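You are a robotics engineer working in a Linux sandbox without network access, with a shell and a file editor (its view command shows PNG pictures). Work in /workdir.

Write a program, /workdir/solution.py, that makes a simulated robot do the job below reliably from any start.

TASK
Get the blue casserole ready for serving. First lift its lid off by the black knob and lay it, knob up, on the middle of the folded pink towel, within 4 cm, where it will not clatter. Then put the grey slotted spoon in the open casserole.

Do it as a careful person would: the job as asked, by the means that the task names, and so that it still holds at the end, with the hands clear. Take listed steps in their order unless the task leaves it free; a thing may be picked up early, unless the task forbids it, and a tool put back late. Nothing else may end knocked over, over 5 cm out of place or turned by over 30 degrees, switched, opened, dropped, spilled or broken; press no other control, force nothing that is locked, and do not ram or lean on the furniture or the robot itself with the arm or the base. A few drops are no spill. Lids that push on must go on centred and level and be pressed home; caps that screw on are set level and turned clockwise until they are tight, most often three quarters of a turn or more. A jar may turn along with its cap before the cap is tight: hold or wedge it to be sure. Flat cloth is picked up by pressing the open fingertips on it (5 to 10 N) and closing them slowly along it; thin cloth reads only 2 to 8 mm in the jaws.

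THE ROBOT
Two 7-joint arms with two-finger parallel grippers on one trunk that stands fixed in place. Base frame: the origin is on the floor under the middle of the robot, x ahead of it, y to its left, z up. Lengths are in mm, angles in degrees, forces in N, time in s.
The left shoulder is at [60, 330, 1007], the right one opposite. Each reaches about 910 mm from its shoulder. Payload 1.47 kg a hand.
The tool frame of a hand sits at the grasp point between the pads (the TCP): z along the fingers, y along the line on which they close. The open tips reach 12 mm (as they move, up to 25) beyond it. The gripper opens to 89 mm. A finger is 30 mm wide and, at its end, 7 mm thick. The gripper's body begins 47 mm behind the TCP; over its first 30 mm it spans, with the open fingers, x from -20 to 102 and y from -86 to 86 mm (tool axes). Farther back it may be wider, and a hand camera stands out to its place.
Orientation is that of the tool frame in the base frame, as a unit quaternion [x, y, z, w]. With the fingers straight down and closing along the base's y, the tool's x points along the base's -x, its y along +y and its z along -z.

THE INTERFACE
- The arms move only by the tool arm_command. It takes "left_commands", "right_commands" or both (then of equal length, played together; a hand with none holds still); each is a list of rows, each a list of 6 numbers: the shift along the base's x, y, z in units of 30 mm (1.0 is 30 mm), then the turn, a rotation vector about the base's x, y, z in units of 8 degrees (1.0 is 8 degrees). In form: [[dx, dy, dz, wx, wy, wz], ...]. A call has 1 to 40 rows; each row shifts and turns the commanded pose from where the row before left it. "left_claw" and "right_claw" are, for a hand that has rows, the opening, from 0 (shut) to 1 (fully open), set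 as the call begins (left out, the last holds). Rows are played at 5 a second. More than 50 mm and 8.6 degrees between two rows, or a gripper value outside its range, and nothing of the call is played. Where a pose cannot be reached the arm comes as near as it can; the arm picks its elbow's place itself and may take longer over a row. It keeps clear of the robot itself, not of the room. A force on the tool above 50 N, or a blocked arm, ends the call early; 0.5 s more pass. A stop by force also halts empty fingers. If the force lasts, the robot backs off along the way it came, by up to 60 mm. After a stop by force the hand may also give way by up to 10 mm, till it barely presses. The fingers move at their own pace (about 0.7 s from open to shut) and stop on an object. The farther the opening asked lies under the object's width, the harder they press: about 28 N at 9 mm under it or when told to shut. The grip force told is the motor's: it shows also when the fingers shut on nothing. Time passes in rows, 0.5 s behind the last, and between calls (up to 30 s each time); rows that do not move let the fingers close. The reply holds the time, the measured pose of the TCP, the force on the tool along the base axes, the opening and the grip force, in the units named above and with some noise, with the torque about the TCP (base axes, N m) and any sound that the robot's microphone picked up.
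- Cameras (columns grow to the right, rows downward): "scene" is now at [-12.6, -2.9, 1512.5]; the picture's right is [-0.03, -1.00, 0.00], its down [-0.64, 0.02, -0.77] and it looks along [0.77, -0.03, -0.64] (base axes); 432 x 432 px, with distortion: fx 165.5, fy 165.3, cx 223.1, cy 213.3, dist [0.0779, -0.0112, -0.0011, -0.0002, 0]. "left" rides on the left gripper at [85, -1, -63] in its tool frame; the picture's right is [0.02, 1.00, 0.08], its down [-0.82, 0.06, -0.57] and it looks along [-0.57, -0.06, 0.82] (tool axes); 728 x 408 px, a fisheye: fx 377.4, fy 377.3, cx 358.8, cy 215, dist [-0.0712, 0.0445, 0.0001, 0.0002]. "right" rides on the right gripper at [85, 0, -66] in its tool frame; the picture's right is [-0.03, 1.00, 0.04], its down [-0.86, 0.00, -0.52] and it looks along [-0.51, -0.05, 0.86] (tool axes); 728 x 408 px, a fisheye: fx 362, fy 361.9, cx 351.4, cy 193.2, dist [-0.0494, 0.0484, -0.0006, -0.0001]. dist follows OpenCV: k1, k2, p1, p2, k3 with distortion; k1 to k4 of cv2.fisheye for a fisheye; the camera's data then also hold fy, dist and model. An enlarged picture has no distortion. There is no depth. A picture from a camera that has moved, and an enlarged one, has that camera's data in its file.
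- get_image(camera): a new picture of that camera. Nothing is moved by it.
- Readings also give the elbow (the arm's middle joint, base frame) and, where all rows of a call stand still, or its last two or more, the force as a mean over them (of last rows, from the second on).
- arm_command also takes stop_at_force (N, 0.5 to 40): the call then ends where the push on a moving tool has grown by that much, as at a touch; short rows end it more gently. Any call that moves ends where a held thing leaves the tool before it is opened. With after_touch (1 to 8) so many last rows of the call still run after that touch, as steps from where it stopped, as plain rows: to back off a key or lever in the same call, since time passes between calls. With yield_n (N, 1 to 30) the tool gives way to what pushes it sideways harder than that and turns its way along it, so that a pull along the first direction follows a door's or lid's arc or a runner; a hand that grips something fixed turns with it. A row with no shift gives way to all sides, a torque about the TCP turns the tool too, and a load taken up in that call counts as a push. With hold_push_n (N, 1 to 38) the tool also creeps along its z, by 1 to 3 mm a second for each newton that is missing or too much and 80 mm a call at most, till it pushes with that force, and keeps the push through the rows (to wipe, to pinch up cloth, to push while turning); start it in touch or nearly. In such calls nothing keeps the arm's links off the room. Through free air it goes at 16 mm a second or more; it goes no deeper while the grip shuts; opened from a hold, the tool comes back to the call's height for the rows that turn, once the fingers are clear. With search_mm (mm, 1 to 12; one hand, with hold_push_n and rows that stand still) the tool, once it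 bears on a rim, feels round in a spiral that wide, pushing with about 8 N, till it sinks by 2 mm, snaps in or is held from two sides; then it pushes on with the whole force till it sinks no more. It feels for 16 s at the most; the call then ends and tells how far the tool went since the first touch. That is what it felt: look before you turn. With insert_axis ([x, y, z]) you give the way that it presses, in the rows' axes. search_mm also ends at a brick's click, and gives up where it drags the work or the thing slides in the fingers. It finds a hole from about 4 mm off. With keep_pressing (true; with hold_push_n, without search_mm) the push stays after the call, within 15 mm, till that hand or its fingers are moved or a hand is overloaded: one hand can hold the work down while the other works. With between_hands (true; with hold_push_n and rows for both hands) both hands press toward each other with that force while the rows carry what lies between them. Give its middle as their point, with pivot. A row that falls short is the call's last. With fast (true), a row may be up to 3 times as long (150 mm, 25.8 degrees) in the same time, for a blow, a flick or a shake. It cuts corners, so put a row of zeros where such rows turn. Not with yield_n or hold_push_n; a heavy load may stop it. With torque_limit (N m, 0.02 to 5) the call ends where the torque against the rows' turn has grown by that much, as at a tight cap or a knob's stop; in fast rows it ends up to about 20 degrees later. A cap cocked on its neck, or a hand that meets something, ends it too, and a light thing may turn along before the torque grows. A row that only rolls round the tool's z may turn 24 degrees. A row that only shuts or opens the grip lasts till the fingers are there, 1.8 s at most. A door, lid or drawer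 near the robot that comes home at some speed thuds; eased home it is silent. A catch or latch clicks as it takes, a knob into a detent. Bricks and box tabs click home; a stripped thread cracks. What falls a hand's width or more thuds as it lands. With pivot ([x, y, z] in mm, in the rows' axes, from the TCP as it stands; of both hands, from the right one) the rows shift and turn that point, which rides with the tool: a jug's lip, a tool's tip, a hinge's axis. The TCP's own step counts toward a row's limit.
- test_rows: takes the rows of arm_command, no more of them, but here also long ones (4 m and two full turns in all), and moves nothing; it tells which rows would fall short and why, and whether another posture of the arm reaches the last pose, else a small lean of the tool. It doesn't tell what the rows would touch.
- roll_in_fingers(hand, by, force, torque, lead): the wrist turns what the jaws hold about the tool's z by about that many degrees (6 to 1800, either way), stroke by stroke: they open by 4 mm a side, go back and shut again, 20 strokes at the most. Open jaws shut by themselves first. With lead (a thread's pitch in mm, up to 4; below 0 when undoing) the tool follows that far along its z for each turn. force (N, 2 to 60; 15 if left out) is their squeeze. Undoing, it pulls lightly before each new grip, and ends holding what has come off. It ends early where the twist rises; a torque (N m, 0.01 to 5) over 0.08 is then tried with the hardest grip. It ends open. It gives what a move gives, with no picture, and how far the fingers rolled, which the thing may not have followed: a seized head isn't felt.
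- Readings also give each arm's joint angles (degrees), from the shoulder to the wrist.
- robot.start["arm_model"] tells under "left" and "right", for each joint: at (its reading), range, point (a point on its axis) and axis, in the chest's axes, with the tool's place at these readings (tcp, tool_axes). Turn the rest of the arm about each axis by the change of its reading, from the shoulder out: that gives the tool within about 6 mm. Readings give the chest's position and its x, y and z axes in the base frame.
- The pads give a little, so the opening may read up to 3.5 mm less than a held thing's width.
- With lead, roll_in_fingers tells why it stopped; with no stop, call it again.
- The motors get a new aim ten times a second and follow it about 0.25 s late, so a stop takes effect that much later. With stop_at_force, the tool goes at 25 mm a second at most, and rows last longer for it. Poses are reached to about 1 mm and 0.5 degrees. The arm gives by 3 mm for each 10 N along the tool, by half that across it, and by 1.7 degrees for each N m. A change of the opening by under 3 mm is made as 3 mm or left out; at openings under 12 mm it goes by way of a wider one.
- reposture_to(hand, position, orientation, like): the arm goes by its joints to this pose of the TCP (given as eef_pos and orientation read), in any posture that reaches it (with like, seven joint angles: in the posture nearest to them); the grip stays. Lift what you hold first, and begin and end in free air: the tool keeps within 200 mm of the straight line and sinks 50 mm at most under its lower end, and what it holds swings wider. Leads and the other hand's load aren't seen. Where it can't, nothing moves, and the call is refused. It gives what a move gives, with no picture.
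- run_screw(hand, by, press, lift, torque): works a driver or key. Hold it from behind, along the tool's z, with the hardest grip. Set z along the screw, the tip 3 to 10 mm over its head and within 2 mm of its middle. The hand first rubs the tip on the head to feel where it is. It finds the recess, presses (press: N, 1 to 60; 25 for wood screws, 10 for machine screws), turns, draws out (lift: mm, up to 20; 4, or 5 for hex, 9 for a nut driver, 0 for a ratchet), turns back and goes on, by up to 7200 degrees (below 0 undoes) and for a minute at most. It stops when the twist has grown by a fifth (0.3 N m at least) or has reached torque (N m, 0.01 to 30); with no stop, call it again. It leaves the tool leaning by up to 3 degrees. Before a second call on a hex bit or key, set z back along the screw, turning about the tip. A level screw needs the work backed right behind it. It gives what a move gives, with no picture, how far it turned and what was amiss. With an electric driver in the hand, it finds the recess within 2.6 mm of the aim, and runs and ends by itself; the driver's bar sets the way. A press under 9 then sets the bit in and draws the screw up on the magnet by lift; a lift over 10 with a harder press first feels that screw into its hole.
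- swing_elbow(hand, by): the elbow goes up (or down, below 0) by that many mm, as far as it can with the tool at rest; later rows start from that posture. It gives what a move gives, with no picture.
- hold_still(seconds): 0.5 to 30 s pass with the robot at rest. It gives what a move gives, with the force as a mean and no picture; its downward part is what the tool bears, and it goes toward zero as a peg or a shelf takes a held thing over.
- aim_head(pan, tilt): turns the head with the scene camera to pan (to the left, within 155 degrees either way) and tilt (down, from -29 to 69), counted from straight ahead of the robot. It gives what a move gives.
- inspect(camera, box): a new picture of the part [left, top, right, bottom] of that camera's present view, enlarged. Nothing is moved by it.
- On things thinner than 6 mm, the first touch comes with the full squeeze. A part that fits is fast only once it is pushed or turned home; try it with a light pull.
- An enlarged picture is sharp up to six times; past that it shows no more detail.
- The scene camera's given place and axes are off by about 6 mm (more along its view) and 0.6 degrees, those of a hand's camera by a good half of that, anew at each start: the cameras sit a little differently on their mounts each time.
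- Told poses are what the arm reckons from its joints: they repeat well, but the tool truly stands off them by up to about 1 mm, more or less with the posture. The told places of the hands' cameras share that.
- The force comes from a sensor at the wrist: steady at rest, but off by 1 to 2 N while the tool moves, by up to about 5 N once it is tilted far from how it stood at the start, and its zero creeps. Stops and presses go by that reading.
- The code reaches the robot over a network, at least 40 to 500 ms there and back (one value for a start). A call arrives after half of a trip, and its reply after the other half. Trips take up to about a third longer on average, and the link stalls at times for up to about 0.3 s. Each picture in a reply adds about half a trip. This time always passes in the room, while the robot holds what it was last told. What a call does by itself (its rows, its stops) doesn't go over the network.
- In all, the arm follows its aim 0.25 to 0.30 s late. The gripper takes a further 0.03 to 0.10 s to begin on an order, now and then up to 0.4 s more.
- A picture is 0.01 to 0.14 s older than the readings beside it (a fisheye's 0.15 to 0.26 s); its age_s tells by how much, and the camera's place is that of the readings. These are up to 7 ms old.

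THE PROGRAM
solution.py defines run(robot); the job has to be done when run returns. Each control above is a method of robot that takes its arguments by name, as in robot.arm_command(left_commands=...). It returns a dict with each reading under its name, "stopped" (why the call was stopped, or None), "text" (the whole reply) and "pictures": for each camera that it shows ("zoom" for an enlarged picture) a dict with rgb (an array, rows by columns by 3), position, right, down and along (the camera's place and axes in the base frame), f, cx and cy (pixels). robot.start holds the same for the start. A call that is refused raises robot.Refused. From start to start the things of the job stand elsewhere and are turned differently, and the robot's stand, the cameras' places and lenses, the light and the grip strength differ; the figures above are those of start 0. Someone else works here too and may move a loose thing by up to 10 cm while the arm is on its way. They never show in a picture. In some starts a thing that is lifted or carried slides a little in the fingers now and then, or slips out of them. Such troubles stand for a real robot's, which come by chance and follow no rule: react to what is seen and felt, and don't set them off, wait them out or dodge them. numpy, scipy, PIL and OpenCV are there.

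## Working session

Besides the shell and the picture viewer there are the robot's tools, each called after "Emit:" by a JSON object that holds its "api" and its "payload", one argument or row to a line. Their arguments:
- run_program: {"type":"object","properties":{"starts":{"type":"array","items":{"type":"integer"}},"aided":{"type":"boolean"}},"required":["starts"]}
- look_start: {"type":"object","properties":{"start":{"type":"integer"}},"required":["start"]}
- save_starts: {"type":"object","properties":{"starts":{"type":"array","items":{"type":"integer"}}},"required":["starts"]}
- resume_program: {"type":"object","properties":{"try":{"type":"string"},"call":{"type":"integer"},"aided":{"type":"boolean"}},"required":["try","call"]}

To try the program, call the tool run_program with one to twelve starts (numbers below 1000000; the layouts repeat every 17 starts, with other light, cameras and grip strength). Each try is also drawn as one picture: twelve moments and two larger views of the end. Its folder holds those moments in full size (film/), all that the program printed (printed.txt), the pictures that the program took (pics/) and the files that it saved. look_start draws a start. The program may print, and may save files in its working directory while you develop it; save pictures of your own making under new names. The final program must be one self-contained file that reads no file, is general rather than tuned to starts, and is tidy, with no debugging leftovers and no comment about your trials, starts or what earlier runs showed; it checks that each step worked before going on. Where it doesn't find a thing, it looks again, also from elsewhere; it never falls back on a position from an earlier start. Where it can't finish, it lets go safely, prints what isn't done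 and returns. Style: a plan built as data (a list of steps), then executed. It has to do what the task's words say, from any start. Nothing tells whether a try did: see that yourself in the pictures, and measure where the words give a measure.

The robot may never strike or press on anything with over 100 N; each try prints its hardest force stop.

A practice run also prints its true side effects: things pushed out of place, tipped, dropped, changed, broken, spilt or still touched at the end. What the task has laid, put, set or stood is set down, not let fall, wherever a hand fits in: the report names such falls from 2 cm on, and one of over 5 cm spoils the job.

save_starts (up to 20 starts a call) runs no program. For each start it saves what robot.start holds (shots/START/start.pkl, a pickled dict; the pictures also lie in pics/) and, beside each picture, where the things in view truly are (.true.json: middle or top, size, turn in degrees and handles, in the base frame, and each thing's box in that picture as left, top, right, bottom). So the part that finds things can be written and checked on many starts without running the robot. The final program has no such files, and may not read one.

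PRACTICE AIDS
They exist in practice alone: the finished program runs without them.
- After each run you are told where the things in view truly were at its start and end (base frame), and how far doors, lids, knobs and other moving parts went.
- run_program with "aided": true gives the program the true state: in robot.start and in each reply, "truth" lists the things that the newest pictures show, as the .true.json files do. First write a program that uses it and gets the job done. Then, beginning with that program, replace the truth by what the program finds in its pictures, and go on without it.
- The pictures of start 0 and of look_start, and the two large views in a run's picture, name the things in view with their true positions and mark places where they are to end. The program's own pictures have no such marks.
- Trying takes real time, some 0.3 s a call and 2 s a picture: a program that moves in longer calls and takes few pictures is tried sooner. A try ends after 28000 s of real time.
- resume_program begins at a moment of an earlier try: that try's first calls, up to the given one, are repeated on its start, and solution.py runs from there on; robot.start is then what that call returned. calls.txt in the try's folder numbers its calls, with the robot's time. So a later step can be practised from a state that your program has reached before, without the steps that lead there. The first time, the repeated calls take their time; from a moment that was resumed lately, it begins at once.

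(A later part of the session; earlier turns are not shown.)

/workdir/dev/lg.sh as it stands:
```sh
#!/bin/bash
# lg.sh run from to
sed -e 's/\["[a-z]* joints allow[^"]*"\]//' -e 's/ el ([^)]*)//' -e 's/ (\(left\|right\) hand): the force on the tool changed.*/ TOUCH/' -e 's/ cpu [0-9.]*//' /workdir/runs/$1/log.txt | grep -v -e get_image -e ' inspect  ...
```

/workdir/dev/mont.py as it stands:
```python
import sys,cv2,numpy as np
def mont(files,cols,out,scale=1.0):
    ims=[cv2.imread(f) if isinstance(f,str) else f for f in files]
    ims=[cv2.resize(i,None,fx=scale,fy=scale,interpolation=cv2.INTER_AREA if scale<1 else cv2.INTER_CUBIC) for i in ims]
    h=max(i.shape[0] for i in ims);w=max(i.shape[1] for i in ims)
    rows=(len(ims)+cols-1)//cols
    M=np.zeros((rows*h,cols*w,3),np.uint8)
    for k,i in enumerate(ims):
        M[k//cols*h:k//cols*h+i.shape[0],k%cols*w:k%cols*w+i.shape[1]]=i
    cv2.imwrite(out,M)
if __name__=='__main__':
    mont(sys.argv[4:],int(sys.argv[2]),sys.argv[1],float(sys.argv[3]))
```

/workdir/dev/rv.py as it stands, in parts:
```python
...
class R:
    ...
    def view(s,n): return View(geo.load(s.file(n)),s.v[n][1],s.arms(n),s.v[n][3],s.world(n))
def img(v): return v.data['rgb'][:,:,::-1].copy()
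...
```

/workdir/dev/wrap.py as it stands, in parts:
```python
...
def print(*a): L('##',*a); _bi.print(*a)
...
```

Emit:
{"api": "run_program", "payload": {
  "starts": [0,1,2,3,5,6,8,14],
  "aided": true
}}

```text
start 0: the program ran to its end; ended at 139 s after 74 calls; force stops 0; side effects: none; picture: runs/008_start0/film.png
truly, at the start (base frame, mm): casserole lid middle [631.0, -4.0, 986.0], turned -163.0 degrees; folded hand towel middle [667.0, -314.0, 885.0], turned 179.0 degrees; slotted spoon middle [616.0, 260.0, 870.0], turned -164.0 degrees; casserole middle [631.0, -4.0, 912.0], turned -163.0 degrees
truly, at the end (base frame, mm): casserole lid middle [665.0, -320.0, 942.0], turned 169.0 degrees; folded hand towel middle [667.0, -314.0, 885.0], turned 179.0 degrees; slotted spoon middle [656.0, 24.0, 935.0], turned -118.0 degrees; casserole middle [631.0, -4.0, 912.0], turned -163.0 degrees; pad coffee maker lid latch middle [555.0, 519.0, 1107.0], slid to 0.0 (shut 0.0, open 20.0); pad coffee maker brew button middle [561.0, 515.0, 1077.0], slid to -0.0 (shut 0.0, open 3.0); pad coffee maker lid middle [625.0, 569.0, 1116.0], turned to -0.0 degrees (shut 0.0, open 100.0); water tank middle [652.0, 443.0, 963.0], turned 179.0 degrees; spray bottle trigger middle [780.0, -471.0, 1084.0], turned to -0.0 degrees (shut 0.0, open 20.0); warming plate switch middle [579.0, 462.0, 888.0], slid to 0.0 (shut 0.0, open 20.0); pad coffee maker middle [658.0, 521.0, 984.0], turned -91.0 degrees; coffee pad middle [519.0, 457.0, 863.0], turned 179.0 degrees; coffee jug middle [599.0, 567.0, 940.0], turned -91.0 degrees; coffee pad middle [520.0, 535.0, 863.0], turned 179.0 degrees; spray bottle middle [773.0, -507.0, 994.0], turned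 -101.0 degrees; coffee pad middle [521.0, 613.0, 863.0], turned 179.0 degrees
truly, parts that move: pad coffee maker lid latch slides from 0 (shut) to 20 (open) mm: 0 at the start, 0 to 0 on the way, 0 at the end; pad coffee maker brew button slides from 0 (shut) to 3 (open) mm: -0 at the start, -0 to -0 on the way, -0 at the end; pad coffee maker lid turns from 0 (shut) to 100 (open) degrees: -0 at the start, -0 to -0 on the way, -0 at the end; warming plate switch slides from 0 (shut) to 20 (open) mm: 0 at the start, 0 to 0 on the way, 0 at the end; spray bottle trigger turns from 0 (shut) to 20 (open) degrees: -0 at the start, -0 to -0 on the way, -0 at the end; hand vacuum power button slides from 0 (shut) to 2 (open) mm: -0 at the start, -0 to -0 on the way, -0 at the end
Done: the lid lies on the towel and the spoon is in the casserole.

start 1: the program ran to its end; ended at 121 s after 76 calls; force stops 0; side effects: none; picture: runs/008_start1/film.png
truly, at the start (base frame, mm): casserole lid middle [627.0, 28.0, 988.0], turned -8.0 degrees; folded hand towel middle [661.0, -276.0, 880.0], turned -177.0 degrees; slotted spoon middle [575.0, 244.0, 865.0], turned 18.0 degrees; casserole middle [627.0, 28.0, 909.0], turned -8.0 degrees
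truly, at the end (base frame, mm): casserole lid middle [658.0, -281.0, 939.0], turned -35.0 degrees; folded hand towel middle [661.0, -276.0, 880.0], turned -177.0 degrees; slotted spoon middle [590.0, 44.0, 934.0], turned -30.0 degrees; casserole middle [627.0, 28.0, 909.0], turned -8.0 degrees; pad coffee maker lid latch middle [487.0, 546.0, 1101.0], slid to 0.0 (shut 0.0, open 20.0); pad coffee maker brew button middle [493.0, 543.0, 1071.0], slid to -0.0 (shut 0.0, open 3.0); pad coffee maker lid middle [553.0, 601.0, 1111.0], turned to -0.0 degrees (shut 0.0, open 100.0); water tank middle [589.0, 478.0, 957.0], turned -177.0 degrees; pad coffee maker middle [590.0, 556.0, 978.0], turned -87.0 degrees; warming plate switch middle [515.0, 492.0, 883.0], slid to 0.0 (shut 0.0, open 20.0); coffee jug middle [528.0, 598.0, 935.0], turned -87.0 degrees; coffee pad middle [452.0, 471.0, 857.0], turned -170.0 degrees; spray bottle trigger middle [890.0, -473.0, 1079.0], turned to -0.0 degrees (shut 0.0, open 20.0); coffee pad middle [451.0, 560.0, 857.0], turned -177.0 degrees; spray bottle middle [855.0, -485.0, 988.0], turned -161.0 degrees; coffee pad middle [449.0, 658.0, 857.0], turned -157.0 degrees
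truly, parts that move: pad coffee maker lid latch slides from 0 (shut) to 20 (open) mm: 0 at the start, 0 to 0 on the way, 0 at the end; pad coffee maker brew button slides from 0 (shut) to 3 (open) mm: -0 at the start, -0 to -0 on the way, -0 at the end; pad coffee maker lid turns from 0 (shut) to 100 (open) degrees: -0 at the start, -0 to -0 on the way, -0 at the end; warming plate switch slides from 0 (shut) to 20 (open) mm: 0 at the start, 0 to 0 on the way, 0 at the end; spray bottle trigger turns from 0 (shut) to 20 (open) degrees: -0 at the start, -0 to -0 on the way, -0 at the end
Done: the lid lies on the towel and the spoon is in the casserole.

start 2: the program ran to its end; ended at 197 s after 99 calls; force stops 0; side effects: none; picture: runs/008_start2/film.png
truly, at the start (base frame, mm): casserole lid middle [784.0, 65.0, 995.0], turned 92.0 degrees; folded hand towel middle [659.0, -240.0, 889.0], turned 90.0 degrees; slotted spoon middle [589.0, 282.0, 874.0], turned 172.0 degrees; casserole middle [784.0, 65.0, 917.0], turned 92.0 degrees; pad coffee maker lid latch middle [496.0, 556.0, 1110.0], slid to 0.0 (shut 0.0, open 20.0)
truly, at the end (base frame, mm): casserole lid middle [654.0, -237.0, 947.0], turned 69.0 degrees; folded hand towel middle [659.0, -240.0, 889.0], turned 90.0 degrees; slotted spoon middle [747.0, 75.0, 942.0], turned -19.0 degrees; casserole middle [784.0, 65.0, 917.0], turned 92.0 degrees; pad coffee maker lid latch middle [496.0, 556.0, 1110.0], slid to 0.0 (shut 0.0, open 20.0); pad coffee maker brew button middle [502.0, 553.0, 1081.0], slid to -0.0 (shut 0.0, open 3.0); pad coffee maker lid middle [562.0, 611.0, 1120.0], turned to -0.0 degrees (shut 0.0, open 100.0); water tank middle [598.0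, 488.0, 967.0], turned -177.0 degrees; spray bottle trigger middle [838.0, -454.0, 1088.0], turned to -0.0 degrees (shut 0.0, open 20.0); pad coffee maker middle [598.0, 566.0, 988.0], turned -87.0 degrees; coffee pad middle [466.0, 461.0, 867.0], turned 177.0 degrees; coffee jug middle [536.0, 607.0, 944.0], turned -87.0 degrees; coffee pad middle [459.0, 570.0, 867.0], turned -177.0 degrees; spray bottle middle [855.0, -486.0, 997.0], turned -62.0 degrees; coffee pad middle [453.0, 662.0, 867.0], turned -151.0 degrees; donated book middle [773.0, 410.0, 1545.0], turned -87.0 degrees
truly, parts that move: pad coffee maker lid latch slides from 0 (shut) to 20 (open) mm: 0 at the start, 0 to 0 on the way, 0 at the end; spray bottle trigger turns from 0 (shut) to 20 (open) degrees: -0 at the start, -0 to -0 on the way, -0 at the end; pad coffee maker brew button slides from 0 (shut) to 3 (open) mm: -0 at the start, -0 to -0 on the way, -0 at the end; pad coffee maker lid turns from 0 (shut) to 100 (open) degrees: -0 at the start, -0 to -0 on the way, -0 at the end; warming plate switch slides from 0 (shut) to 20 (open) mm: 0 at the start, 0 to 0 on the way, 0 at the end
Setback while trying to put the spoon in the casserole: the spoon isn't under the hand
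Setback while trying to put the spoon in the casserole: the spoon has left the fingers
Done: the lid lies on the towel and the spoon is in the casserole.

start 3: the program ran to its end; ended at 121 s after 82 calls; force stops 0; side effects: none; picture: runs/008_start3/film.png
truly, at the start (base frame, mm): casserole lid middle [634.0, 54.0, 992.0], turned 101.0 degrees; folded hand towel middle [652.0, -279.0, 883.0], turned -95.0 degrees; slotted spoon middle [741.0, 281.0, 868.0], turned -19.0 degrees; casserole middle [634.0, 54.0, 912.0], turned 101.0 degrees
truly, at the end (base frame, mm): casserole lid middle [657.0, -281.0, 942.0], turned 71.0 degrees; folded hand towel middle [651.0, -279.0, 883.0], turned -95.0 degrees; slotted spoon middle [600.0, 72.0, 937.0], turned -28.0 degrees; casserole middle [634.0, 54.0, 912.0], turned 101.0 degrees; pad coffee maker lid latch middle [552.0, 561.0, 1104.0], slid to 0.0 (shut 0.0, open 20.0); pad coffee maker brew button middle [558.0, 557.0, 1074.0], slid to -0.0 (shut 0.0, open 3.0); pad coffee maker lid middle [621.0, 611.0, 1114.0], turned to -0.0 degrees (shut 0.0, open 100.0); water tank middle [649.0, 486.0, 960.0], turned 180.0 degrees; warming plate switch middle [577.0, 504.0, 886.0], slid to 0.0 (shut 0.0, open 20.0); pad coffee maker middle [655.0, 564.0, 981.0], turned -90.0 degrees; coffee pad middle [517.0, 499.0, 860.0], turned 180.0 degrees; coffee jug middle [596.0, 609.0, 938.0], turned -90.0 degrees; spray bottle trigger middle [887.0, -462.0, 1082.0], turned to -0.0 degrees (shut 0.0, open 20.0); coffee pad middle [517.0, 577.0, 860.0], turned 180.0 degrees; spray bottle middle [861.0, -488.0, 991.0], turned -135.0 degrees; coffee pad middle [517.0, 655.0, 860.0], turned 180.0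 degrees
truly, parts that move: pad coffee maker lid latch slides from 0 (shut) to 20 (open) mm: 0 at the start, 0 to 0 on the way, 0 at the end; pad coffee maker brew button slides from 0 (shut) to 3 (open) mm: -0 at the start, -0 to -0 on the way, -0 at the end; pad coffee maker lid turns from 0 (shut) to 100 (open) degrees: -0 at the start, -0 to -0 on the way, -0 at the end; warming plate switch slides from 0 (shut) to 20 (open) mm: 0 at the start, 0 to 0 on the way, 0 at the end; spray bottle trigger turns from 0 (shut) to 20 (open) degrees: -0 at the start, -0 to -0 on the way, -0 at the end; hand vacuum power button slides from 0 (shut) to 2 (open) mm: -0 at the start, -0 to -0 on the way, -0 at the end
Done: the lid lies on the towel and the spoon is in the casserole.

start 5: the program ran to its end; ended at 384 s after 200 calls; force stops 0; side effects: none; picture: runs/008_start5/film.png
truly, at the start (base frame, mm): casserole lid middle [792.0, -127.0, 994.0], turned -4.0 degrees; folded hand towel middle [622.0, -373.0, 884.0], turned -4.0 degrees; slotted spoon middle [739.0, 185.0, 869.0], turned 152.0 degrees; casserole middle [792.0, -127.0, 914.0], turned -4.0 degrees
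truly, at the end (base frame, mm): casserole lid middle [622.0, -367.0, 943.0], turned -23.0 degrees; folded hand towel middle [621.0, -373.0, 884.0], turned -4.0 degrees; slotted spoon middle [755.0, -112.0, 939.0], turned -20.0 degrees; casserole middle [792.0, -127.0, 914.0], turned -4.0 degrees; pad coffee maker lid latch middle [597.0, 466.0, 1105.0], slid to 0.0 (shut 0.0, open 20.0); pad coffee maker brew button middle [602.0, 462.0, 1075.0], slid to -0.0 (shut 0.0, open 3.0); pad coffee maker lid middle [670.0, 510.0, 1115.0], turned to -0.0 degrees (shut 0.0, open 100.0); water tank middle [688.0, 383.0, 961.0], turned 175.0 degrees; warming plate switch middle [617.0, 407.0, 887.0], slid to 0.0 (shut 0.0, open 20.0); pad coffee maker middle [700.0, 460.0, 982.0], turned -95.0 degrees; coffee jug middle [645.0, 510.0, 939.0], turned -95.0 degrees; coffee pad middle [555.0, 395.0, 861.0], turned 159.0 degrees; spray bottle trigger middle [808.0, -509.0, 1083.0], turned to -0.0 degrees (shut 0.0, open 20.0); coffee pad middle [563.0, 484.0, 861.0], turned 175.0 degrees; spray bottle middle [776.0, -526.0, 992.0], turned -152.0 degrees; coffee pad middle [570.0, 562.0, 861.0], turned 175.0 degrees
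truly, parts that move: pad coffee maker lid latch slides from 0 (shut) to 20 (open) mm: 0 at the start, 0 to 0 on the way, 0 at the end; pad coffee maker brew button slides from 0 (shut) to 3 (open) mm: -0 at the start, -0 to -0 on the way, -0 at the end; pad coffee maker lid turns from 0 (shut) to 100 (open) degrees: -0 at the start, -0 to -0 on the way, -0 at the end; warming plate switch slides from 0 (shut) to 20 (open) mm: 0 at the start, 0 to 0 on the way, 0 at the end; spray bottle trigger turns from 0 (shut) to 20 (open) degrees: -0 at the start, -0 to -0 on the way, -0 at the end
Setback while trying to put the spoon in the casserole: the spoon has left the fingers
Setback while trying to put the spoon in the casserole: the spoon has left the fingers
Setback while trying to put the spoon in the casserole: the spoon has left the fingers
Setback while trying to put the spoon in the casserole: the spoon has left the fingers
Setback while trying to put the spoon in the casserole: the spoon has left the fingers
Done: the lid lies on the towel and the spoon is in the casserole.

start 6: the program ran to its end; ended at 123 s after 76 calls; force stops 0; side effects: none; picture: runs/008_start6/film.png
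truly, at the start (base frame, mm): casserole lid middle [762.0, -32.0, 999.0], turned 0.0 degrees; folded hand towel middle [723.0, -294.0, 891.0], turned -12.0 degrees; slotted spoon middle [759.0, 212.0, 876.0], turned 6.0 degrees; casserole middle [762.0, -32.0, 920.0], turned 0.0 degrees
truly, at the end (base frame, mm): casserole lid middle [726.0, -292.0, 950.0], turned -20.0 degrees; folded hand towel middle [723.0, -294.0, 891.0], turned -12.0 degrees; slotted spoon middle [728.0, -14.0, 945.0], turned -31.0 degrees; casserole middle [762.0, -32.0, 920.0], turned 0.0 degrees; pad coffee maker lid latch middle [604.0, 512.0, 1112.0], slid to 0.0 (shut 0.0, open 20.0); pad coffee maker brew button middle [610.0, 508.0, 1082.0], slid to -0.0 (shut 0.0, open 3.0); pad coffee maker lid middle [674.0, 562.0, 1122.0], turned to -0.0 degrees (shut 0.0, open 100.0); water tank middle [701.0, 436.0, 968.0], turned 179.0 degrees; warming plate switch middle [628.0, 455.0, 894.0], slid to 0.0 (shut 0.0, open 20.0); coffee pad middle [568.0, 450.0, 868.0], turned 179.0 degrees; pad coffee maker middle [707.0, 514.0, 989.0], turned -91.0 degrees; coffee jug middle [648.0, 560.0, 946.0], turned -91.0 degrees; coffee pad middle [569.0, 528.0, 868.0], turned 179.0 degrees; spray bottle trigger middle [853.0, -531.0, 1090.0], turned to -0.0 degrees (shut 0.0, open 20.0); coffee pad middle [570.0, 606.0, 868.0], turned 179.0 degrees; spray bottle middle [818.0, -542.0, 999.0], turned -163.0 degrees
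truly, parts that move: pad coffee maker lid latch slides from 0 (shut) to 20 (open) mm: 0 at the start, 0 to 0 on the way, 0 at the end; pad coffee maker brew button slides from 0 (shut) to 3 (open) mm: -0 at the start, -0 to -0 on the way, -0 at the end; pad coffee maker lid turns from 0 (shut) to 100 (open) degrees: -0 at the start, -0 to -0 on the way, -0 at the end; warming plate switch slides from 0 (shut) to 20 (open) mm: 0 at the start, 0 to 0 on the way, 0 at the end; spray bottle trigger turns from 0 (shut) to 20 (open) degrees: -0 at the start, -0 to -0 on the way, -0 at the end; hand vacuum power button slides from 0 (shut) to 2 (open) mm: -0 at the start, -0 to -0 on the way, -0 at the end
Done: the lid lies on the towel and the spoon is in the casserole.

start 8: the program ran to its end; ended at 149 s after 97 calls; force stops 0; side effects: none; picture: runs/008_start8/film.png
truly, at the start (base frame, mm): casserole lid middle [769.0, 4.0, 996.0], turned 160.0 degrees; folded hand towel middle [690.0, -313.0, 889.0], turned 177.0 degrees; slotted spoon middle [703.0, 335.0, 873.0], turned -172.0 degrees; casserole middle [769.0, 4.0, 918.0], turned 160.0 degrees
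truly, at the end (base frame, mm): casserole lid middle [687.0, -312.0, 947.0], turned 136.0 degrees; folded hand towel middle [690.0, -313.0, 889.0], turned 177.0 degrees; slotted spoon middle [703.0, 335.0, 873.0], turned -172.0 degrees; casserole middle [769.0, 4.0, 918.0], turned 160.0 degrees; pad coffee maker lid latch middle [606.0, 524.0, 1110.0], slid to 0.0 (shut 0.0, open 20.0); pad coffee maker brew button middle [611.0, 520.0, 1080.0], slid to -0.0 (shut 0.0, open 3.0); pad coffee maker lid middle [677.0, 571.0, 1120.0], turned to -0.0 degrees (shut 0.0, open 100.0); water tank middle [700.0, 445.0, 966.0], turned 177.0 degrees; pad coffee maker middle [708.0, 522.0, 987.0], turned -93.0 degrees; spray bottle trigger middle [822.0, -455.0, 1087.0], turned to -0.0 degrees (shut 0.0, open 20.0); warming plate switch middle [628.0, 466.0, 891.0], slid to 0.0 (shut 0.0, open 20.0); coffee jug middle [652.0, 570.0, 944.0], turned -93.0 degrees; coffee pad middle [563.0, 454.0, 866.0], turned -160.0 degrees; spray bottle middle [810.0, -490.0, 997.0], turned -109.0 degrees; coffee pad middle [571.0, 541.0, 866.0], turned 177.0 degrees; pad coffee maker plug middle [999.0, 523.0, 982.0], turned -93.0 degrees
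truly, parts that move: pad coffee maker lid latch slides from 0 (shut) to 20 (open) mm: 0 at the start, 0 to 0 on the way, 0 at the end; pad coffee maker brew button slides from 0 (shut) to 3 (open) mm: -0 at the start, -0 to -0 on the way, -0 at the end; pad coffee maker lid turns from 0 (shut) to 100 (open) degrees: -0 at the start, -0 to -0 on the way, -0 at the end; warming plate switch slides from 0 (shut) to 20 (open) mm: 0 at the start, 0 to 0 on the way, 0 at the end; spray bottle trigger turns from 0 (shut) to 20 (open) degrees: -0 at the start, -0 to -0 on the way, -0 at the end
Setback while trying to put the spoon in the casserole: there is no safe hold on the spoon
Setback while trying to put the spoon in the casserole: there is no safe hold on the spoon
Setback while trying to put the spoon in the casserole: there is no safe hold on the spoon
Setback while trying to put the spoon in the casserole: there is no safe hold on the spoon
Setback while trying to put the spoon in the casserole: there is no safe hold on the spoon
Setback while trying to put the spoon in the casserole: there is no safe hold on the spoon
Setback while trying to put the spoon in the casserole: there is no safe hold on the spoon
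Setback while trying to put the spoon in the casserole: there is no safe hold on the spoon
Not done: put the spoon in the casserole; see that the lid is still on the towel; take the hands clear

start 14: the program ran to its end; ended at 285 s after 154 calls; force stops 8, the hardest at 100 N; side effects: none; picture: runs/008_start14/film.png
truly, at the start (base frame, mm): casserole lid middle [547.0, 482.0, 1001.0], turned -44.0 degrees; folded hand towel middle [686.0, 238.0, 893.0], turned -136.0 degrees; slotted spoon middle [268.0, 646.0, 878.0], turned 72.0 degrees; casserole middle [547.0, 482.0, 922.0], turned -44.0 degrees; donated book middle [497.0, 659.0, 1551.0], turned -46.0 degrees; donated book middle [554.0, 612.0, 1559.0], turned -46.0 degrees; donated book middle [597.0, 564.0, 1557.0], turned -46.0 degrees; donated book middle [570.0, 597.0, 1561.0], turned -46.0 degrees; donated book middle [516.0, 647.0, 1562.0], turned -46.0 degrees; donated book middle [537.0, 632.0, 1565.0], turned -46.0 degrees; donated book middle [622.0, 528.0, 1557.0], turned -46.0 degrees; donated book middle [483.0, 679.0, 1565.0], turned -46.0 degrees; donated book middle [639.0, 512.0, 1558.0], turned -46.0 degrees; donated book middle [613.0, 552.0, 1568.0], turned -46.0 degrees; donated book middle [589.0, 587.0, 1571.0], turned -46.0 degrees; donated book middle [654.0, 489.0, 1554.0], turned -46.0 degrees
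truly, at the end (base frame, mm): casserole lid middle [695.0, 224.0, 952.0], turned -71.0 degrees; folded hand towel middle [686.0, 238.0, 893.0], turned -137.0 degrees; slotted spoon middle [268.0, 646.0, 878.0], turned 72.0 degrees; casserole middle [547.0, 482.0, 922.0], turned -44.0 degrees; pad coffee maker plug middle [295.0, 1039.0, 987.0], turned -46.0 degrees; pad coffee maker cord middle [230.0, 998.0, 886.0]; pad coffee maker middle [95.0, 829.0, 992.0], turned -46.0 degrees; pad coffee maker lid middle [38.0, 840.0, 1124.0], turned to -0.0 degrees (shut 0.0, open 100.0); water tank middle [145.0, 769.0, 971.0], turned -136.0 degrees; pad coffee maker brew button middle [30.0, 757.0, 1085.0], slid to -0.0 (shut 0.0, open 3.0); pad coffee maker lid latch middle [23.0, 755.0, 1115.0], slid to 0.0 (shut 0.0, open 20.0); donated book middle [265.0, 906.0, 1550.0], turned -46.0 degrees; donated book middle [272.0, 886.0, 1552.0], turned -46.0 degrees; donated book middle [224.0, 945.0, 1548.0], turned -46.0 degrees; donated book middle [330.0, 822.0, 1549.0], turned -46.0 degrees; donated book middle [322.0, 849.0, 1557.0], turned -46.0 degrees
truly, parts that move: spray bottle trigger turns from 0 (shut) to 20 (open) degrees: -0 at the start, -0 to -0 on the way, -0 at the end; pad coffee maker lid turns from 0 (shut) to 100 (open) degrees: -0 at the start, -0 to -0 on the way, -0 at the end; pad coffee maker brew button slides from 0 (shut) to 3 (open) mm: -0 at the start, -0 to -0 on the way, -0 at the end; pad coffee maker lid latch slides from 0 (shut) to 20 (open) mm: 0 at the start, 0 to 0 on the way, 0 at the end
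Setback while trying to put the spoon in the casserole: the spoon isn't to be seen
Setback while trying to put the spoon in the casserole: stopped in row 8 (left hand): the force on the tool passed its limit at 59 N (the readings are from after the stop); the commanded pose is now the measured one
Setback while trying to put the spoon in the casserole: stopped in row 8 (left hand): the force on the tool passed its limit at 69 N (the readings are from after the stop); the commanded pose is now the measured one
Setback while trying to put the spoon in the casserole: stopped in row 8 (left hand): the force on the tool passed its limit at 58 N (the readings are from after the stop); the commanded pose is now the measured one
Setback while trying to put the spoon in the casserole: stopped in row 8 (left hand): the force on the tool passed its limit at 50 N (the readings are from after the stop); the commanded pose is now the measured one
Setback while trying to put the spoon in the casserole: stopped in row 8 (left hand): the force on the tool passed its limit at 82 N (the readings are from after the stop); the commanded pose is now the measured one
Setback while trying to put the spoon in the casserole: stopped in row 8 (left hand): the force on the tool passed its limit at 57 N (the readings are from after the stop); the commanded pose is now the measured one
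Setback while trying to put the spoon in the casserole: stopped in row 8 (left hand): the force on the tool passed its limit at 100 N (the readings are from after the stop); the commanded pose is now the measured one
Setback while trying to put the spoon in the casserole: stopped in row 8 (left hand): the force on the tool passed its limit at 51 N (the readings are from after the stop); the commanded pose is now the measured one
Not done: put the spoon in the casserole; see that the lid is still on the towel; take the hands clear
```

```bash
cd /workdir; dev/lg.sh 008_start14 | awk '/>> spoon_in_pot/{f=1} f' | grep -v -e 'find_open_pot' | head -48
```

```text
>> spoon_in_pot
      . find_spoon None 
      . find_spoon None 
    42 t76.0 l n12  (543.9,443.9,1174.9) q (-13,-20,1,116,-4,51,8) F (0.8,-0.7,-0.6) T (0.09,0.06,0.08) w 88.9  
    44 t78.8 l n7  (518.8,519.6,1175.5) q (-14,-20,-8,116,-0,51,-4) F (0.7,-0.6,-0.3) T (0.07,0.06,0.06) w 88.9  
      . find_spoon None 
      . find_spoon spoon (996.0,290.6,952.1) (-29.9,-6.6,0.3) s1.15 score 0.44
      . best_spoon spoon (996.0,290.6,952.1) (-29.9,-6.6,0.3) s1.15 score 0.44
    46 t86.7 l n22  (881.9,225.1,1171.5) q (5,38,2,65,-14,12,13) F (-0.3,-1.0,0.8) T (0.06,0.08,0.15) w 88.9  
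    48 t89.5 l n7  (888.9,305.3,1171.5) q (-6,38,12,65,-10,11,2) F (-0.4,-0.9,1.0) T (0.06,0.10,0.14) w 88.9  
      . find_spoon None 
      . find_spoon None 
      . best_spoon None 
    50 t96.3 l n21  (456.5,415.1,1175.4) q (-16,-38,4,129,-0,56,6) F (0.7,-0.8,-0.6) T (0.11,0.04,0.07) w 88.9  
    52 t99.1 l n7  (433.9,491.5,1175.4) q (-17,-37,-5,128,-1,56,-4) F (0.7,-0.7,-0.3) T (0.09,0.06,0.06) w 88.9  
      . find_spoon None 
      . find_spoon None 
      . best_spoon None 
    54 t103.7 l n11  (628.6,470.1,1175.2) q (-15,-3,1,99,-3,51,6) F (0.6,-0.4,-0.4) T (0.06,0.05,0.04) w 88.9  
    56 t106.5 l n7  (604.5,548.5,1175.3) q (-18,-3,-4,99,3,50,-6) F (0.7,-0.6,-0.5) T (0.09,0.04,0.07) w 88.9  
      . find_spoon None 
      . find_spoon None 
      . best_spoon None 
    58 t110.8 l n8  (543.1,442.2,1175.5) q (-16,-20,3,116,-3,51,6) F (0.7,-0.5,-0.3) T (0.06,0.06,0.04) w 88.9  
    60 t113.6 l n7  (518.8,520.4,1174.9) q (-17,-20,-6,116,1,51,-5) F (0.6,-0.6,-0.4) T (0.08,0.05,0.05) w 88.9  
      . find_spoon None 
      . find_spoon spoon (1002.4,288.4,944.8) (-30.2,-4.4,0.4) s1.15 score 0.44
      . best_spoon spoon (994.3,291.6,951.9) (-29.9,-2.8,0.3) s1.15 score 0.44
    62 t121.1 l n23  (894.8,224.5,1170.8) q (4,43,5,55,-14,19,12) F (-0.5,-1.0,1.2) T (0.06,0.11,0.15) w 88.9  
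    64 t123.9 l n7  (901.7,304.7,1170.4) q (-6,44,13,55,-9,19,1) F (-0.5,-0.8,1.1) T (0.06,0.11,0.12) w 88.9  
      . find_spoon None 
      . find_spoon None 
      . best_spoon None 
    66 t131.6 l n25  (525.0,684.9,1175.3) q (-28,-3,-8,99,-4,50,6) F (1.1,-0.5,-1.0) T (0.12,0.08,0.10) w 88.9  
    68 t134.3 l n7  (472.9,744.6,1175.4) q (-32,-3,-13,99,3,51,-6) F (1.1,-0.8,-1.1) T (0.15,0.08,0.11) w 88.9  
      . find_spoon None 
      . find_spoon spoon (293.3,1034.7,994.6) (-51.2,-25.1,0.2) s1.15 score 0.62
      . best_spoon spoon (293.3,1034.7,994.6) (-51.2,-25.1,0.2) s1.15 score 0.62
    70 t139.8 l n12  (359.8,927.7,1178.7) q (-47,14,-19,81,4,51,1) F (-3.7,-10.1,-1.2) T (1.29,-0.47,0.09) w 88.9  
    72 t142.7 l n7  (289.5,962.0,1171.6) q (-55,18,-20,73,11,59,-9) F (1.4,-0.5,-1.4) T (0.18,0.13,0.13) w 88.9  
      . find_spoon None 
      . find_spoon None 
      . best_spoon None 
      EST  pot (566,493,865) R123.9 y20 knob (700,223,968) sl2 towel (691,235,921) y44 (226,165) spoon (293,1035,995) (-51,-25,0) s1.15 off (4,16,6) (0,0,6) (0,0,0)
## Setback while trying to put the spoon in the casserole: the spoon isn't to be seen
>> let_go
    74 t146.4 l n5  (289.7,961.9,1171.6) q (-55,18,-20,73,11,59,-9) F (1.4,-0.4,-1.6) T (0.17,0.13,0.12) w 88.9  
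  < let_go 
```

View /workdir/runs/008_start14/film.png

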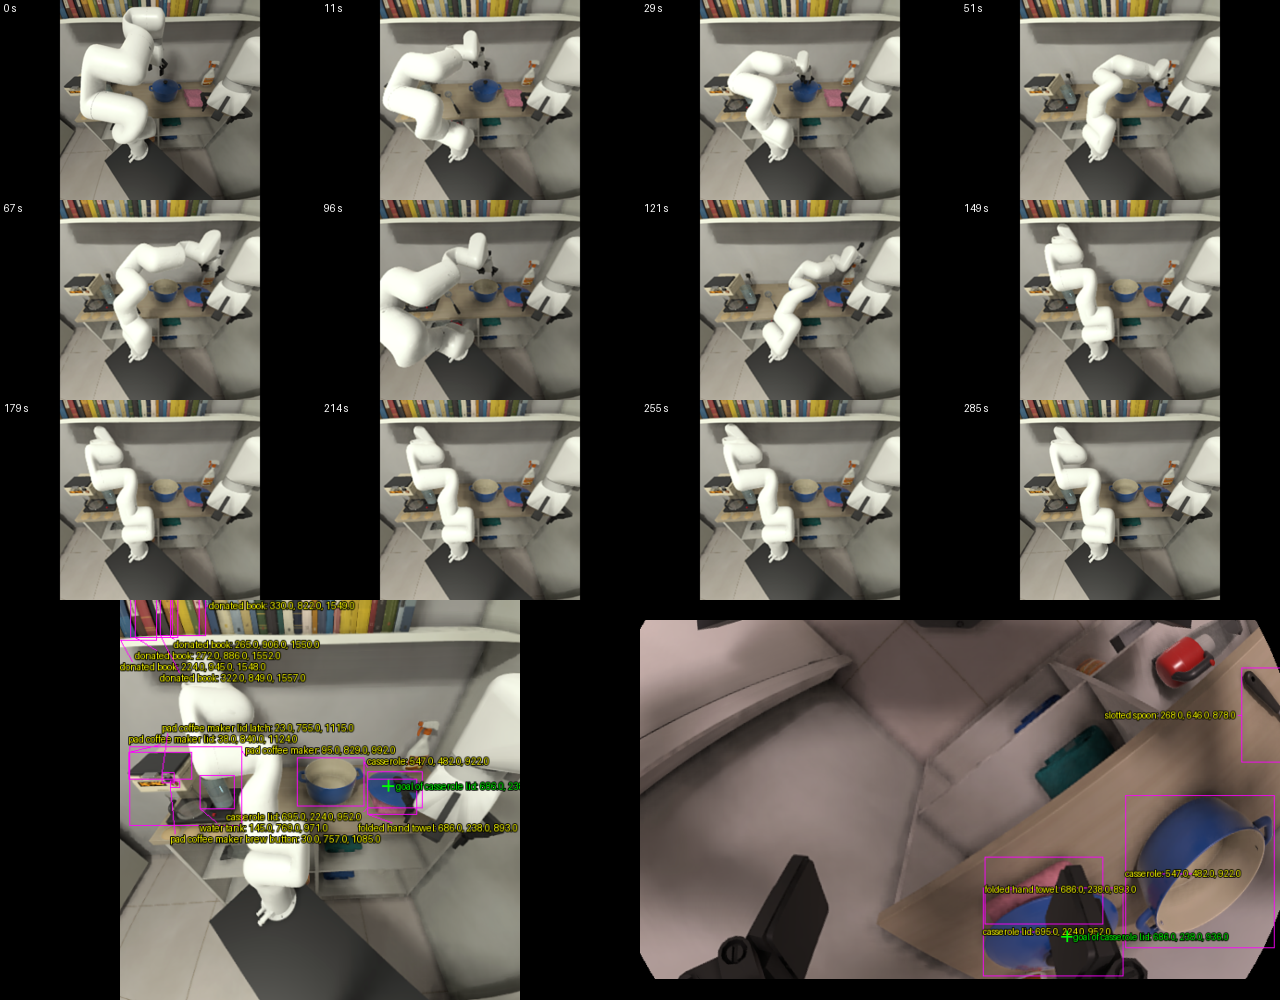

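```bash
cd /workdir; cat > dev/sp.sh <<'E'
#!/bin/bash
/workdir/dev/lg.sh $1 | awk '/>> spoon_in_pot/{f=1} f' | grep -v -e 'find_open_pot' -e find_spoon -e '^  <' | sed -e 's/\(EST\|TRUE\) .* spoon/\1 spoon/' -e 's/ off .*//' -e 's/; the commanded.*//' | sed -n "${2:-1},${3:-\$}p"
E
chmod +x dev/sp.sh; dev/sp.sh 008_start5 1 26; dev/sp.sh 008_start5 | grep -e plan_ -e 'left the tool' -e ' n5 .* w 2[0-4]\.[0-7]'; echo; dev/sp.sh 008_start2 4 50;  dev/sp.sh 008_start8 4 9
```

```text
>> spoon_in_pot
    44 t78.9 r n5  (598.6,-291.7,1167.8) q (9,-12,-4,110,-1,49,1) F (0.2,0.0,-0.1) T (-0.02,0.00,0.01) w 88.9  
    45 t82.7 l n15  (715.2,144.0,1167.7) q (8,18,11,75,-8,55,8) F (0.2,-0.5,0.1) T (0.04,0.05,0.04) w 88.9  
    47 t85.4 l n7  (732.1,224.2,1167.6) q (0,17,10,76,-1,54,-3) F (0.1,-0.5,0.5) T (0.04,0.07,0.04) w 88.9  
      . best_spoon spoon (832.8,139.4,872.3) (152.1,1.9,0.0) s1.05 score 0.89
      EST spoon (833,139,867) (152,0,0) s1.05
>> grip_spoon
      . plan_carry carry hold (4,0,21) (-180,-38,-180) rest True end (610,-6,867) yaw 59 
    50 t91.2 l n15  (828.4,141.3,933.4) q (2,46,15,72,0,27,-19) F (0.1,-0.3,0.2) T (-0.03,0.04,0.02) w 46.3  
    52 t93.2 l n4  (831.1,138.6,926.4) q (2,48,15,71,0,27,-19) F (0.0,-0.3,0.4) T (-0.02,0.04,0.01) w 46.3  
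    53 t95.8 l n9 6 (829.8,139.2,893.8) q (2,50,16,73,1,22,-21) F (0.2,-0.5,0.4) T (0.02,0.07,0.04) w 46.3  
    54 t98.5 l n14 4 (829.8,139.1,886.0) q (2,50,16,73,0,21,-21) F (0.5,-0.3,1.1) T (-0.03,0.05,0.03) w 46.3 stopped in row 10 TOUCH
    55 t99.7 l n2  (829.7,139.0,888.4) q (2,50,16,74,0,22,-21) F (0.4,-0.5,0.3) T (0.02,0.09,0.02) w 46.3  
    56 t101.9 l n5  (829.7,139.1,888.5) q (2,50,16,74,0,22,-21) F (0.3,-0.3,0.3) T (0.01,0.04,0.01) w 24.7  
      EST spoon (834,137,867) (152,0,0) s1.05
>> carry_spoon
      . plan_route carry hold (4,0,21) (-180,-38,-180) rest True end (610,-6,867) yaw 59 
    57 t104.5 l n26  (829.5,138.7,1021.5) q (3,43,15,63,0,39,-18) F (0.2,-0.4,0.1) T (-0.01,0.05,0.02) w 0.0 stopped in row 9 (left hand): the held thing left the tool
      EST spoon (833,137,1001) (151,-0,-0) s1.05
      TRUE spoon (856,122,866) 154.0 0 [857.0, 881.0]
## Setback while trying to put the spoon in the casserole: the spoon has left the fingers
>> let_go
    58 t106.7 l n5  (829.4,138.8,1021.7) q (3,43,15,63,0,39,-18) F (0.2,-0.4,0.4) T (0.00,0.07,0.02) w 22.1  
    59 t108.9 l n7  (829.5,138.9,1087.2) q (4,44,15,50,-0,50,-17) F (0.5,-0.5,0.1) T (0.01,0.07,0.02) w 22.1  
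>> spoon_in_pot
    60 t111.5 l n9  (718.6,143.3,1168.4) q (10,19,8,73,-6,56,7) F (0.3,-0.4,0.2) T (0.02,0.08,0.01) w 88.9  
      . plan_carry carry hold (4,0,21) (-180,-38,-180) rest True end (610,-6,867) yaw 59 
    56 t101.9 l n5  (829.7,139.1,888.5) q (2,50,16,74,0,22,-21) F (0.3,-0.3,0.3) T (0.01,0.04,0.01) w 24.7  
      . plan_route carry hold (4,0,21) (-180,-38,-180) rest True end (610,-6,867) yaw 59 
    57 t104.5 l n26  (829.5,138.7,1021.5) q (3,43,15,63,0,39,-18) F (0.2,-0.4,0.1) T (-0.01,0.05,0.02) w 0.0 stopped in row 9 (left hand): the held thing left the tool
    58 t106.7 l n5  (829.4,138.8,1021.7) q (3,43,15,63,0,39,-18) F (0.2,-0.4,0.4) T (0.00,0.07,0.02) w 22.1  
      . plan_carry carry hold (-13,0,20) (-180,-45,-180) rest True end (607,-26,867) yaw 58 
      . plan_route carry hold (-13,0,20) (-180,-45,-180) rest True end (607,-26,867) yaw 58 
      . plan_carry carry hold (-1,0,21) (0,22,180) rest True end (599,-26,867) yaw 58 
    92 t175.4 l n5  (610.6,-20.8,887.6) q (7,46,29,70,2,69,85) F (-0.2,0.2,0.4) T (-0.04,-0.06,0.05) w 24.7  
      . plan_route carry hold (-1,0,21) (0,22,180) rest True end (599,-26,867) yaw 58 
      . plan_carry carry hold (19,0,21) (0,22,180) rest True end (588,-33,867) yaw 57 
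    113 t217.2 l n5  (609.5,-9.8,887.4) q (7,44,27,74,5,67,84) F (-0.2,0.0,-0.1) T (-0.04,-0.06,0.04) w 23.7  
      . plan_route carry hold (19,0,21) (0,22,180) rest True end (588,-33,867) yaw 57 
    117 t224.0 l n14  (598.4,-17.3,936.1) q (9,41,26,70,6,74,84) F (-0.2,0.1,-0.3) T (-0.04,-0.06,0.04) w 0.0 stopped in row 10 (left hand): the held thing left the tool
    118 t226.2 l n5  (598.5,-17.1,936.6) q (9,41,26,70,6,74,84) F (-0.1,0.0,0.1) T (-0.03,-0.04,0.04) w 22.1  
      . plan_carry carry hold (-10,0,19) (0,-53,180) rest False end (664,-50,998) yaw -30 
      . plan_route carry hold (-10,0,19) (0,-53,180) rest False end (664,-50,998) yaw -30 
    132 t254.0 l n22  (529.7,-24.4,958.6) q (27,29,36,96,-69,84,123) F (0.5,-0.3,0.4) T (0.04,0.18,0.03) w 0.0 stopped in row 6 (left hand): the held thing left the tool
    133 t256.1 l n5  (529.4,-24.1,958.4) q (27,29,36,96,-69,84,123) F (0.4,-0.3,0.6) T (0.02,0.19,0.01) w 22.1  
      . plan_carry carry hold (-10,0,19) (0,-53,180) rest False end (664,-50,998) yaw -30 
      . plan_route carry hold (-10,0,19) (0,-53,180) rest False end (664,-50,998) yaw -30 
    147 t284.0 l n22  (537.0,-20.3,1031.1) q (22,22,39,95,-67,83,112) F (0.4,-0.1,0.9) T (-0.03,0.21,0.00) w 0.0 stopped in row 10 (left hand): the held thing left the tool
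    148 t286.0 l n5  (537.1,-20.1,1030.9) q (22,22,39,95,-67,83,112) F (0.3,-0.5,0.8) T (0.01,0.19,0.03) w 22.1  
      . plan_carry carry hold (-10,0,19) (0,-53,180) rest False end (653,-74,998) yaw -20 
      . plan_route carry hold (-10,0,19) (0,-53,180) rest False end (653,-74,998) yaw -20 
    162 t312.8 l n21  (500.9,-47.3,1029.6) q (26,25,42,92,-67,91,116) F (0.2,-0.4,0.2) T (0.06,0.13,0.02) w 0.0 stopped in row 10 (left hand): the held thing left the tool
    163 t314.8 l n5  (501.1,-47.3,1029.7) q (26,25,42,92,-67,91,116) F (0.3,-0.4,0.4) T (0.04,0.16,0.03) w 22.1  
      . plan_carry carry hold (-10,0,19) (0,-53,180) rest False end (653,-74,998) yaw -20 
      . plan_route carry hold (-10,0,19) (0,-53,180) rest False end (653,-74,998) yaw -20 

    46 t90.7 l n7  (575.6,322.4,1174.5) q (28,-18,-24,113,-8,51,1) F (-0.9,-0.2,0.0) T (0.02,-0.12,0.01) w 88.8  
      . best_spoon spoon (687.4,266.3,872.9) (172.1,0.4,0.0) s0.99 score 0.85
      EST spoon (687,266,873) (172,0,0) s0.99
>> grip_spoon
      . plan_carry carry hold (-1,0,20) (-180,-15,-180) rest True end (552,20,873) yaw 62 
    49 t96.5 l n15  (687.7,265.5,937.1) q (28,24,-26,98,16,46,-12) F (-0.8,-0.2,-0.1) T (0.03,-0.11,0.00) w 46.5  
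      TRUE spoon (783,253,871) 172.0 0 [863.0, 885.0]
## Setback while trying to put the spoon in the casserole: the spoon isn't under the hand
>> let_go
    51 t98.9 l n5  (687.8,265.6,937.4) q (28,24,-26,98,16,46,-12) F (-0.7,-0.1,0.0) T (0.02,-0.10,0.00) w 46.5  
    52 t102.2 l n12  (687.9,265.5,1093.6) q (26,21,-27,76,12,70,-8) F (-0.3,-0.1,-0.3) T (0.01,-0.03,-0.01) w 46.5  
>> spoon_in_pot
    53 t104.9 l n9  (568.0,240.9,1174.2) q (37,-18,-22,112,-14,52,14) F (-0.7,0.1,0.1) T (-0.02,-0.08,-0.02) w 88.8  
    55 t107.7 l n7  (576.1,321.0,1174.0) q (35,-19,-29,112,-11,51,3) F (-0.7,-0.1,-0.1) T (0.00,-0.11,0.00) w 88.8  
      . best_spoon spoon (779.5,252.0,873.4) (171.9,1.5,0.0) s0.99 score 0.85
      EST spoon (779,252,873) (172,0,0) s0.99
>> grip_spoon
      . plan_carry carry hold (27,0,20) (-180,-45,-180) rest True end (570,207,873) yaw -80 
    58 t114.2 l n17  (752.8,254.8,938.0) q (20,27,-11,107,42,2,-37) F (-1.1,-0.1,-0.1) T (-0.01,-0.12,0.02) w 45.9  
    60 t116.0 l n2  (751.2,254.4,932.0) q (16,27,-6,107,45,2,-41) F (-0.7,0.0,0.3) T (0.00,-0.02,0.00) w 45.9  
    61 t118.7 l n9 6 (750.7,253.1,898.3) q (12,30,0,107,47,-2,-45) F (-0.4,-0.1,-0.3) T (0.00,-0.08,-0.01) w 45.9  
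    62 t121.1 l n13 4 (751.6,253.4,889.8) q (10,31,2,106,47,-4,-46) F (-0.3,0.2,0.7) T (-0.02,-0.01,-0.02) w 45.9 stopped in row 8 TOUCH
    63 t122.4 l n2  (751.5,253.3,892.0) q (10,31,2,107,47,-3,-46) F (-0.6,0.1,0.0) T (0.00,-0.06,-0.01) w 45.9  
    64 t124.7 l n5  (751.5,253.3,892.2) q (9,31,3,107,47,-4,-46) F (-0.6,0.0,0.0) T (0.00,-0.06,-0.01) w 21.9  
      EST spoon (778,249,873) (171,0,0) s0.99
      TRUE spoon (782,247,871) 170.0 0 [862.0, 886.0]
>> carry_spoon
      . plan_route carry hold (27,0,20) (-180,-45,-180) rest True end (570,207,873) yaw -80 
    65 t131.2 l n29  (574.4,180.1,1034.8) q (68,59,-79,63,14,105,99) F (-0.2,-0.5,0.4) T (0.01,-0.04,-0.04) w 0.0 stopped in row 29 (left hand): the held thing left the tool
      EST spoon (570,207,1014) (-80,-0,-0) s0.99
      TRUE spoon (562,215,873) -75.0 10 [857.0, 893.0]
## Setback while trying to put the spoon in the casserole: the spoon has left the fingers
>> let_go
    66 t133.2 l n5  (574.5,180.1,1034.9) q (68,59,-79,63,14,105,99) F (-0.1,-0.4,0.2) T (0.02,-0.03,-0.04) w 21.9  
    67 t135.5 l n7  (574.1,180.2,1093.9) q (61,57,-78,49,12,115,96) F (-0.8,-0.1,0.4) T (-0.04,-0.11,-0.11) w 21.9  
      TRUE spoon (561,215,871) -75.0 17 [854.0, 894.0]
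>> spoon_in_pot
    68 t140.4 l n20  (535.9,103.9,1174.0) q (152,21,-135,110,20,53,-10) F (-0.6,-0.2,0.0) T (0.01,-0.07,0.02) w 88.8  
    70 t143.2 l n7  (563.9,178.6,1174.0) q (146,20,-139,110,24,54,-21) F (-0.9,-0.2,0.0) T (0.02,-0.11,0.02) w 88.8  
      . best_spoon spoon (558.2,211.8,872.4) (-75.4,0.8,-0.0) s0.99 score 0.86
      EST spoon (558,212,873) (-75,0,0) s0.99
>> grip_spoon
      . plan_carry carry hold (-4,0,21) (0,-38,180) rest False end (650,111,998) yaw -20 
    73 t148.6 l n15  (556.8,215.2,938.7) q (139,-5,-138,124,44,50,-103) F (-0.5,-0.2,0.1) T (0.01,-0.05,0.06) w 45.9  
    75 t150.4 l n2  (556.7,217.2,931.8) q (139,-6,-137,125,45,49,-104) F (-0.5,-0.1,-0.2) T (-0.01,-0.06,0.06) w 45.9  
    76 t152.8 l n8 6 (556.4,217.5,899.8) q (143,-10,-141,126,45,45,-107) F (-0.4,-0.4,-0.4) T (-0.01,-0.05,0.05) w 45.9  
    77 t155.6 l n14 4 (557.2,217.9,890.3) q (143,-12,-140,126,45,43,-107) F (-0.4,-0.3,0.3) T (0.02,-0.04,0.05) w 45.9 stopped in row 10 TOUCH
    47 t79.6 l n7  (691.0,379.2,1170.0) q (-8,7,3,89,3,51,-6) F (0.3,-0.2,0.2) T (0.06,0.05,0.02) w 88.8  
      . best_spoon spoon (806.4,349.3,872.2) (-171.6,0.4,0.0) s1.00 score 0.88
      EST spoon (806,349,870) (-172,0,0) s1.00
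>> grip_spoon
      . plan_carry None 
## Setback while trying to put the spoon in the casserole: there is no safe hold on the spoon
```

```bash
cd /workdir/dev; python3 - <<'E'
from rv import *
ims=[]
for s in (0,1,2,3,5,6,8,14):
    r=R(f'008_start{s}')
    print(s,[(n,v[2][h+'_gripper_width'],v[2][h+'_grip_force'],v[5]['slotted spoon']['tilt']) for n,v in r.v.items() for h in('left','right') if v[6] is not None and v[2][h+'_gripper_width']<45 and (v[1]!='scene' or n<30)])
r=R('008_start5')
ns=[n for n,v in r.v.items() if v[6] is not None and v[1]=='left']
ims=[img(r.view(n)) for n in ns[:9]]
mont(ims,3,'m1.png',0.7)
E
```

```text
0 [(24, 38.5, 27.8, 0), (26, 38.5, 27.9, 0), (56, 23.5, 28.0, 0), (59, 23.5, 27.6, 31), (61, 23.5, 27.8, 31)]
1 [(24, 40.8, 26.7, 0), (26, 40.8, 27.4, 0), (58, 24.4, 27.8, 0), (61, 24.4, 28.0, 31), (63, 24.4, 27.3, 30)]
2 [(24, 39.9, 25.2, 0), (26, 39.9, 25.2, 0), (81, 24.0, 24.4, 16), (84, 24.0, 24.5, 35), (86, 24.0, 25.5, 34)]
3 [(24, 40.7, 23.6, 0), (25, 40.7, 23.6, 0), (26, 40.7, 23.6, 0), (28, 40.7, 24.0, 0), (64, 24.8, 24.1, 2), (67, 24.8, 24.0, 31), (69, 24.8, 23.9, 30)]
5 [(24, 41.1, 27.8, 0), (26, 41.1, 27.6, 0), (73, 26.0, 27.8, 2), (76, 26.0, 27.4, 2), (78, 26.0, 27.8, 2), (94, 24.7, 27.0, 0), (97, 24.7, 28.4, 1), (99, 24.7, 27.8, 0), (115, 22.9, 27.5, 2), (182, 25.5, 27.3, 2), (185, 25.5, 27.6, 31), (187, 25.5, 27.8, 29)]
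6 [(24, 40.8, 28.3, 0), (26, 40.8, 27.7, 0), (58, 24.5, 28.1, 1), (61, 24.5, 27.6, 31), (63, 24.5, 27.7, 30)]
8 [(24, 40.3, 28.4, 0), (26, 40.3, 28.1, 0)]
14 [(23, 40.2, 27.6, 0), (25, 40.2, 27.8, 0)]
```

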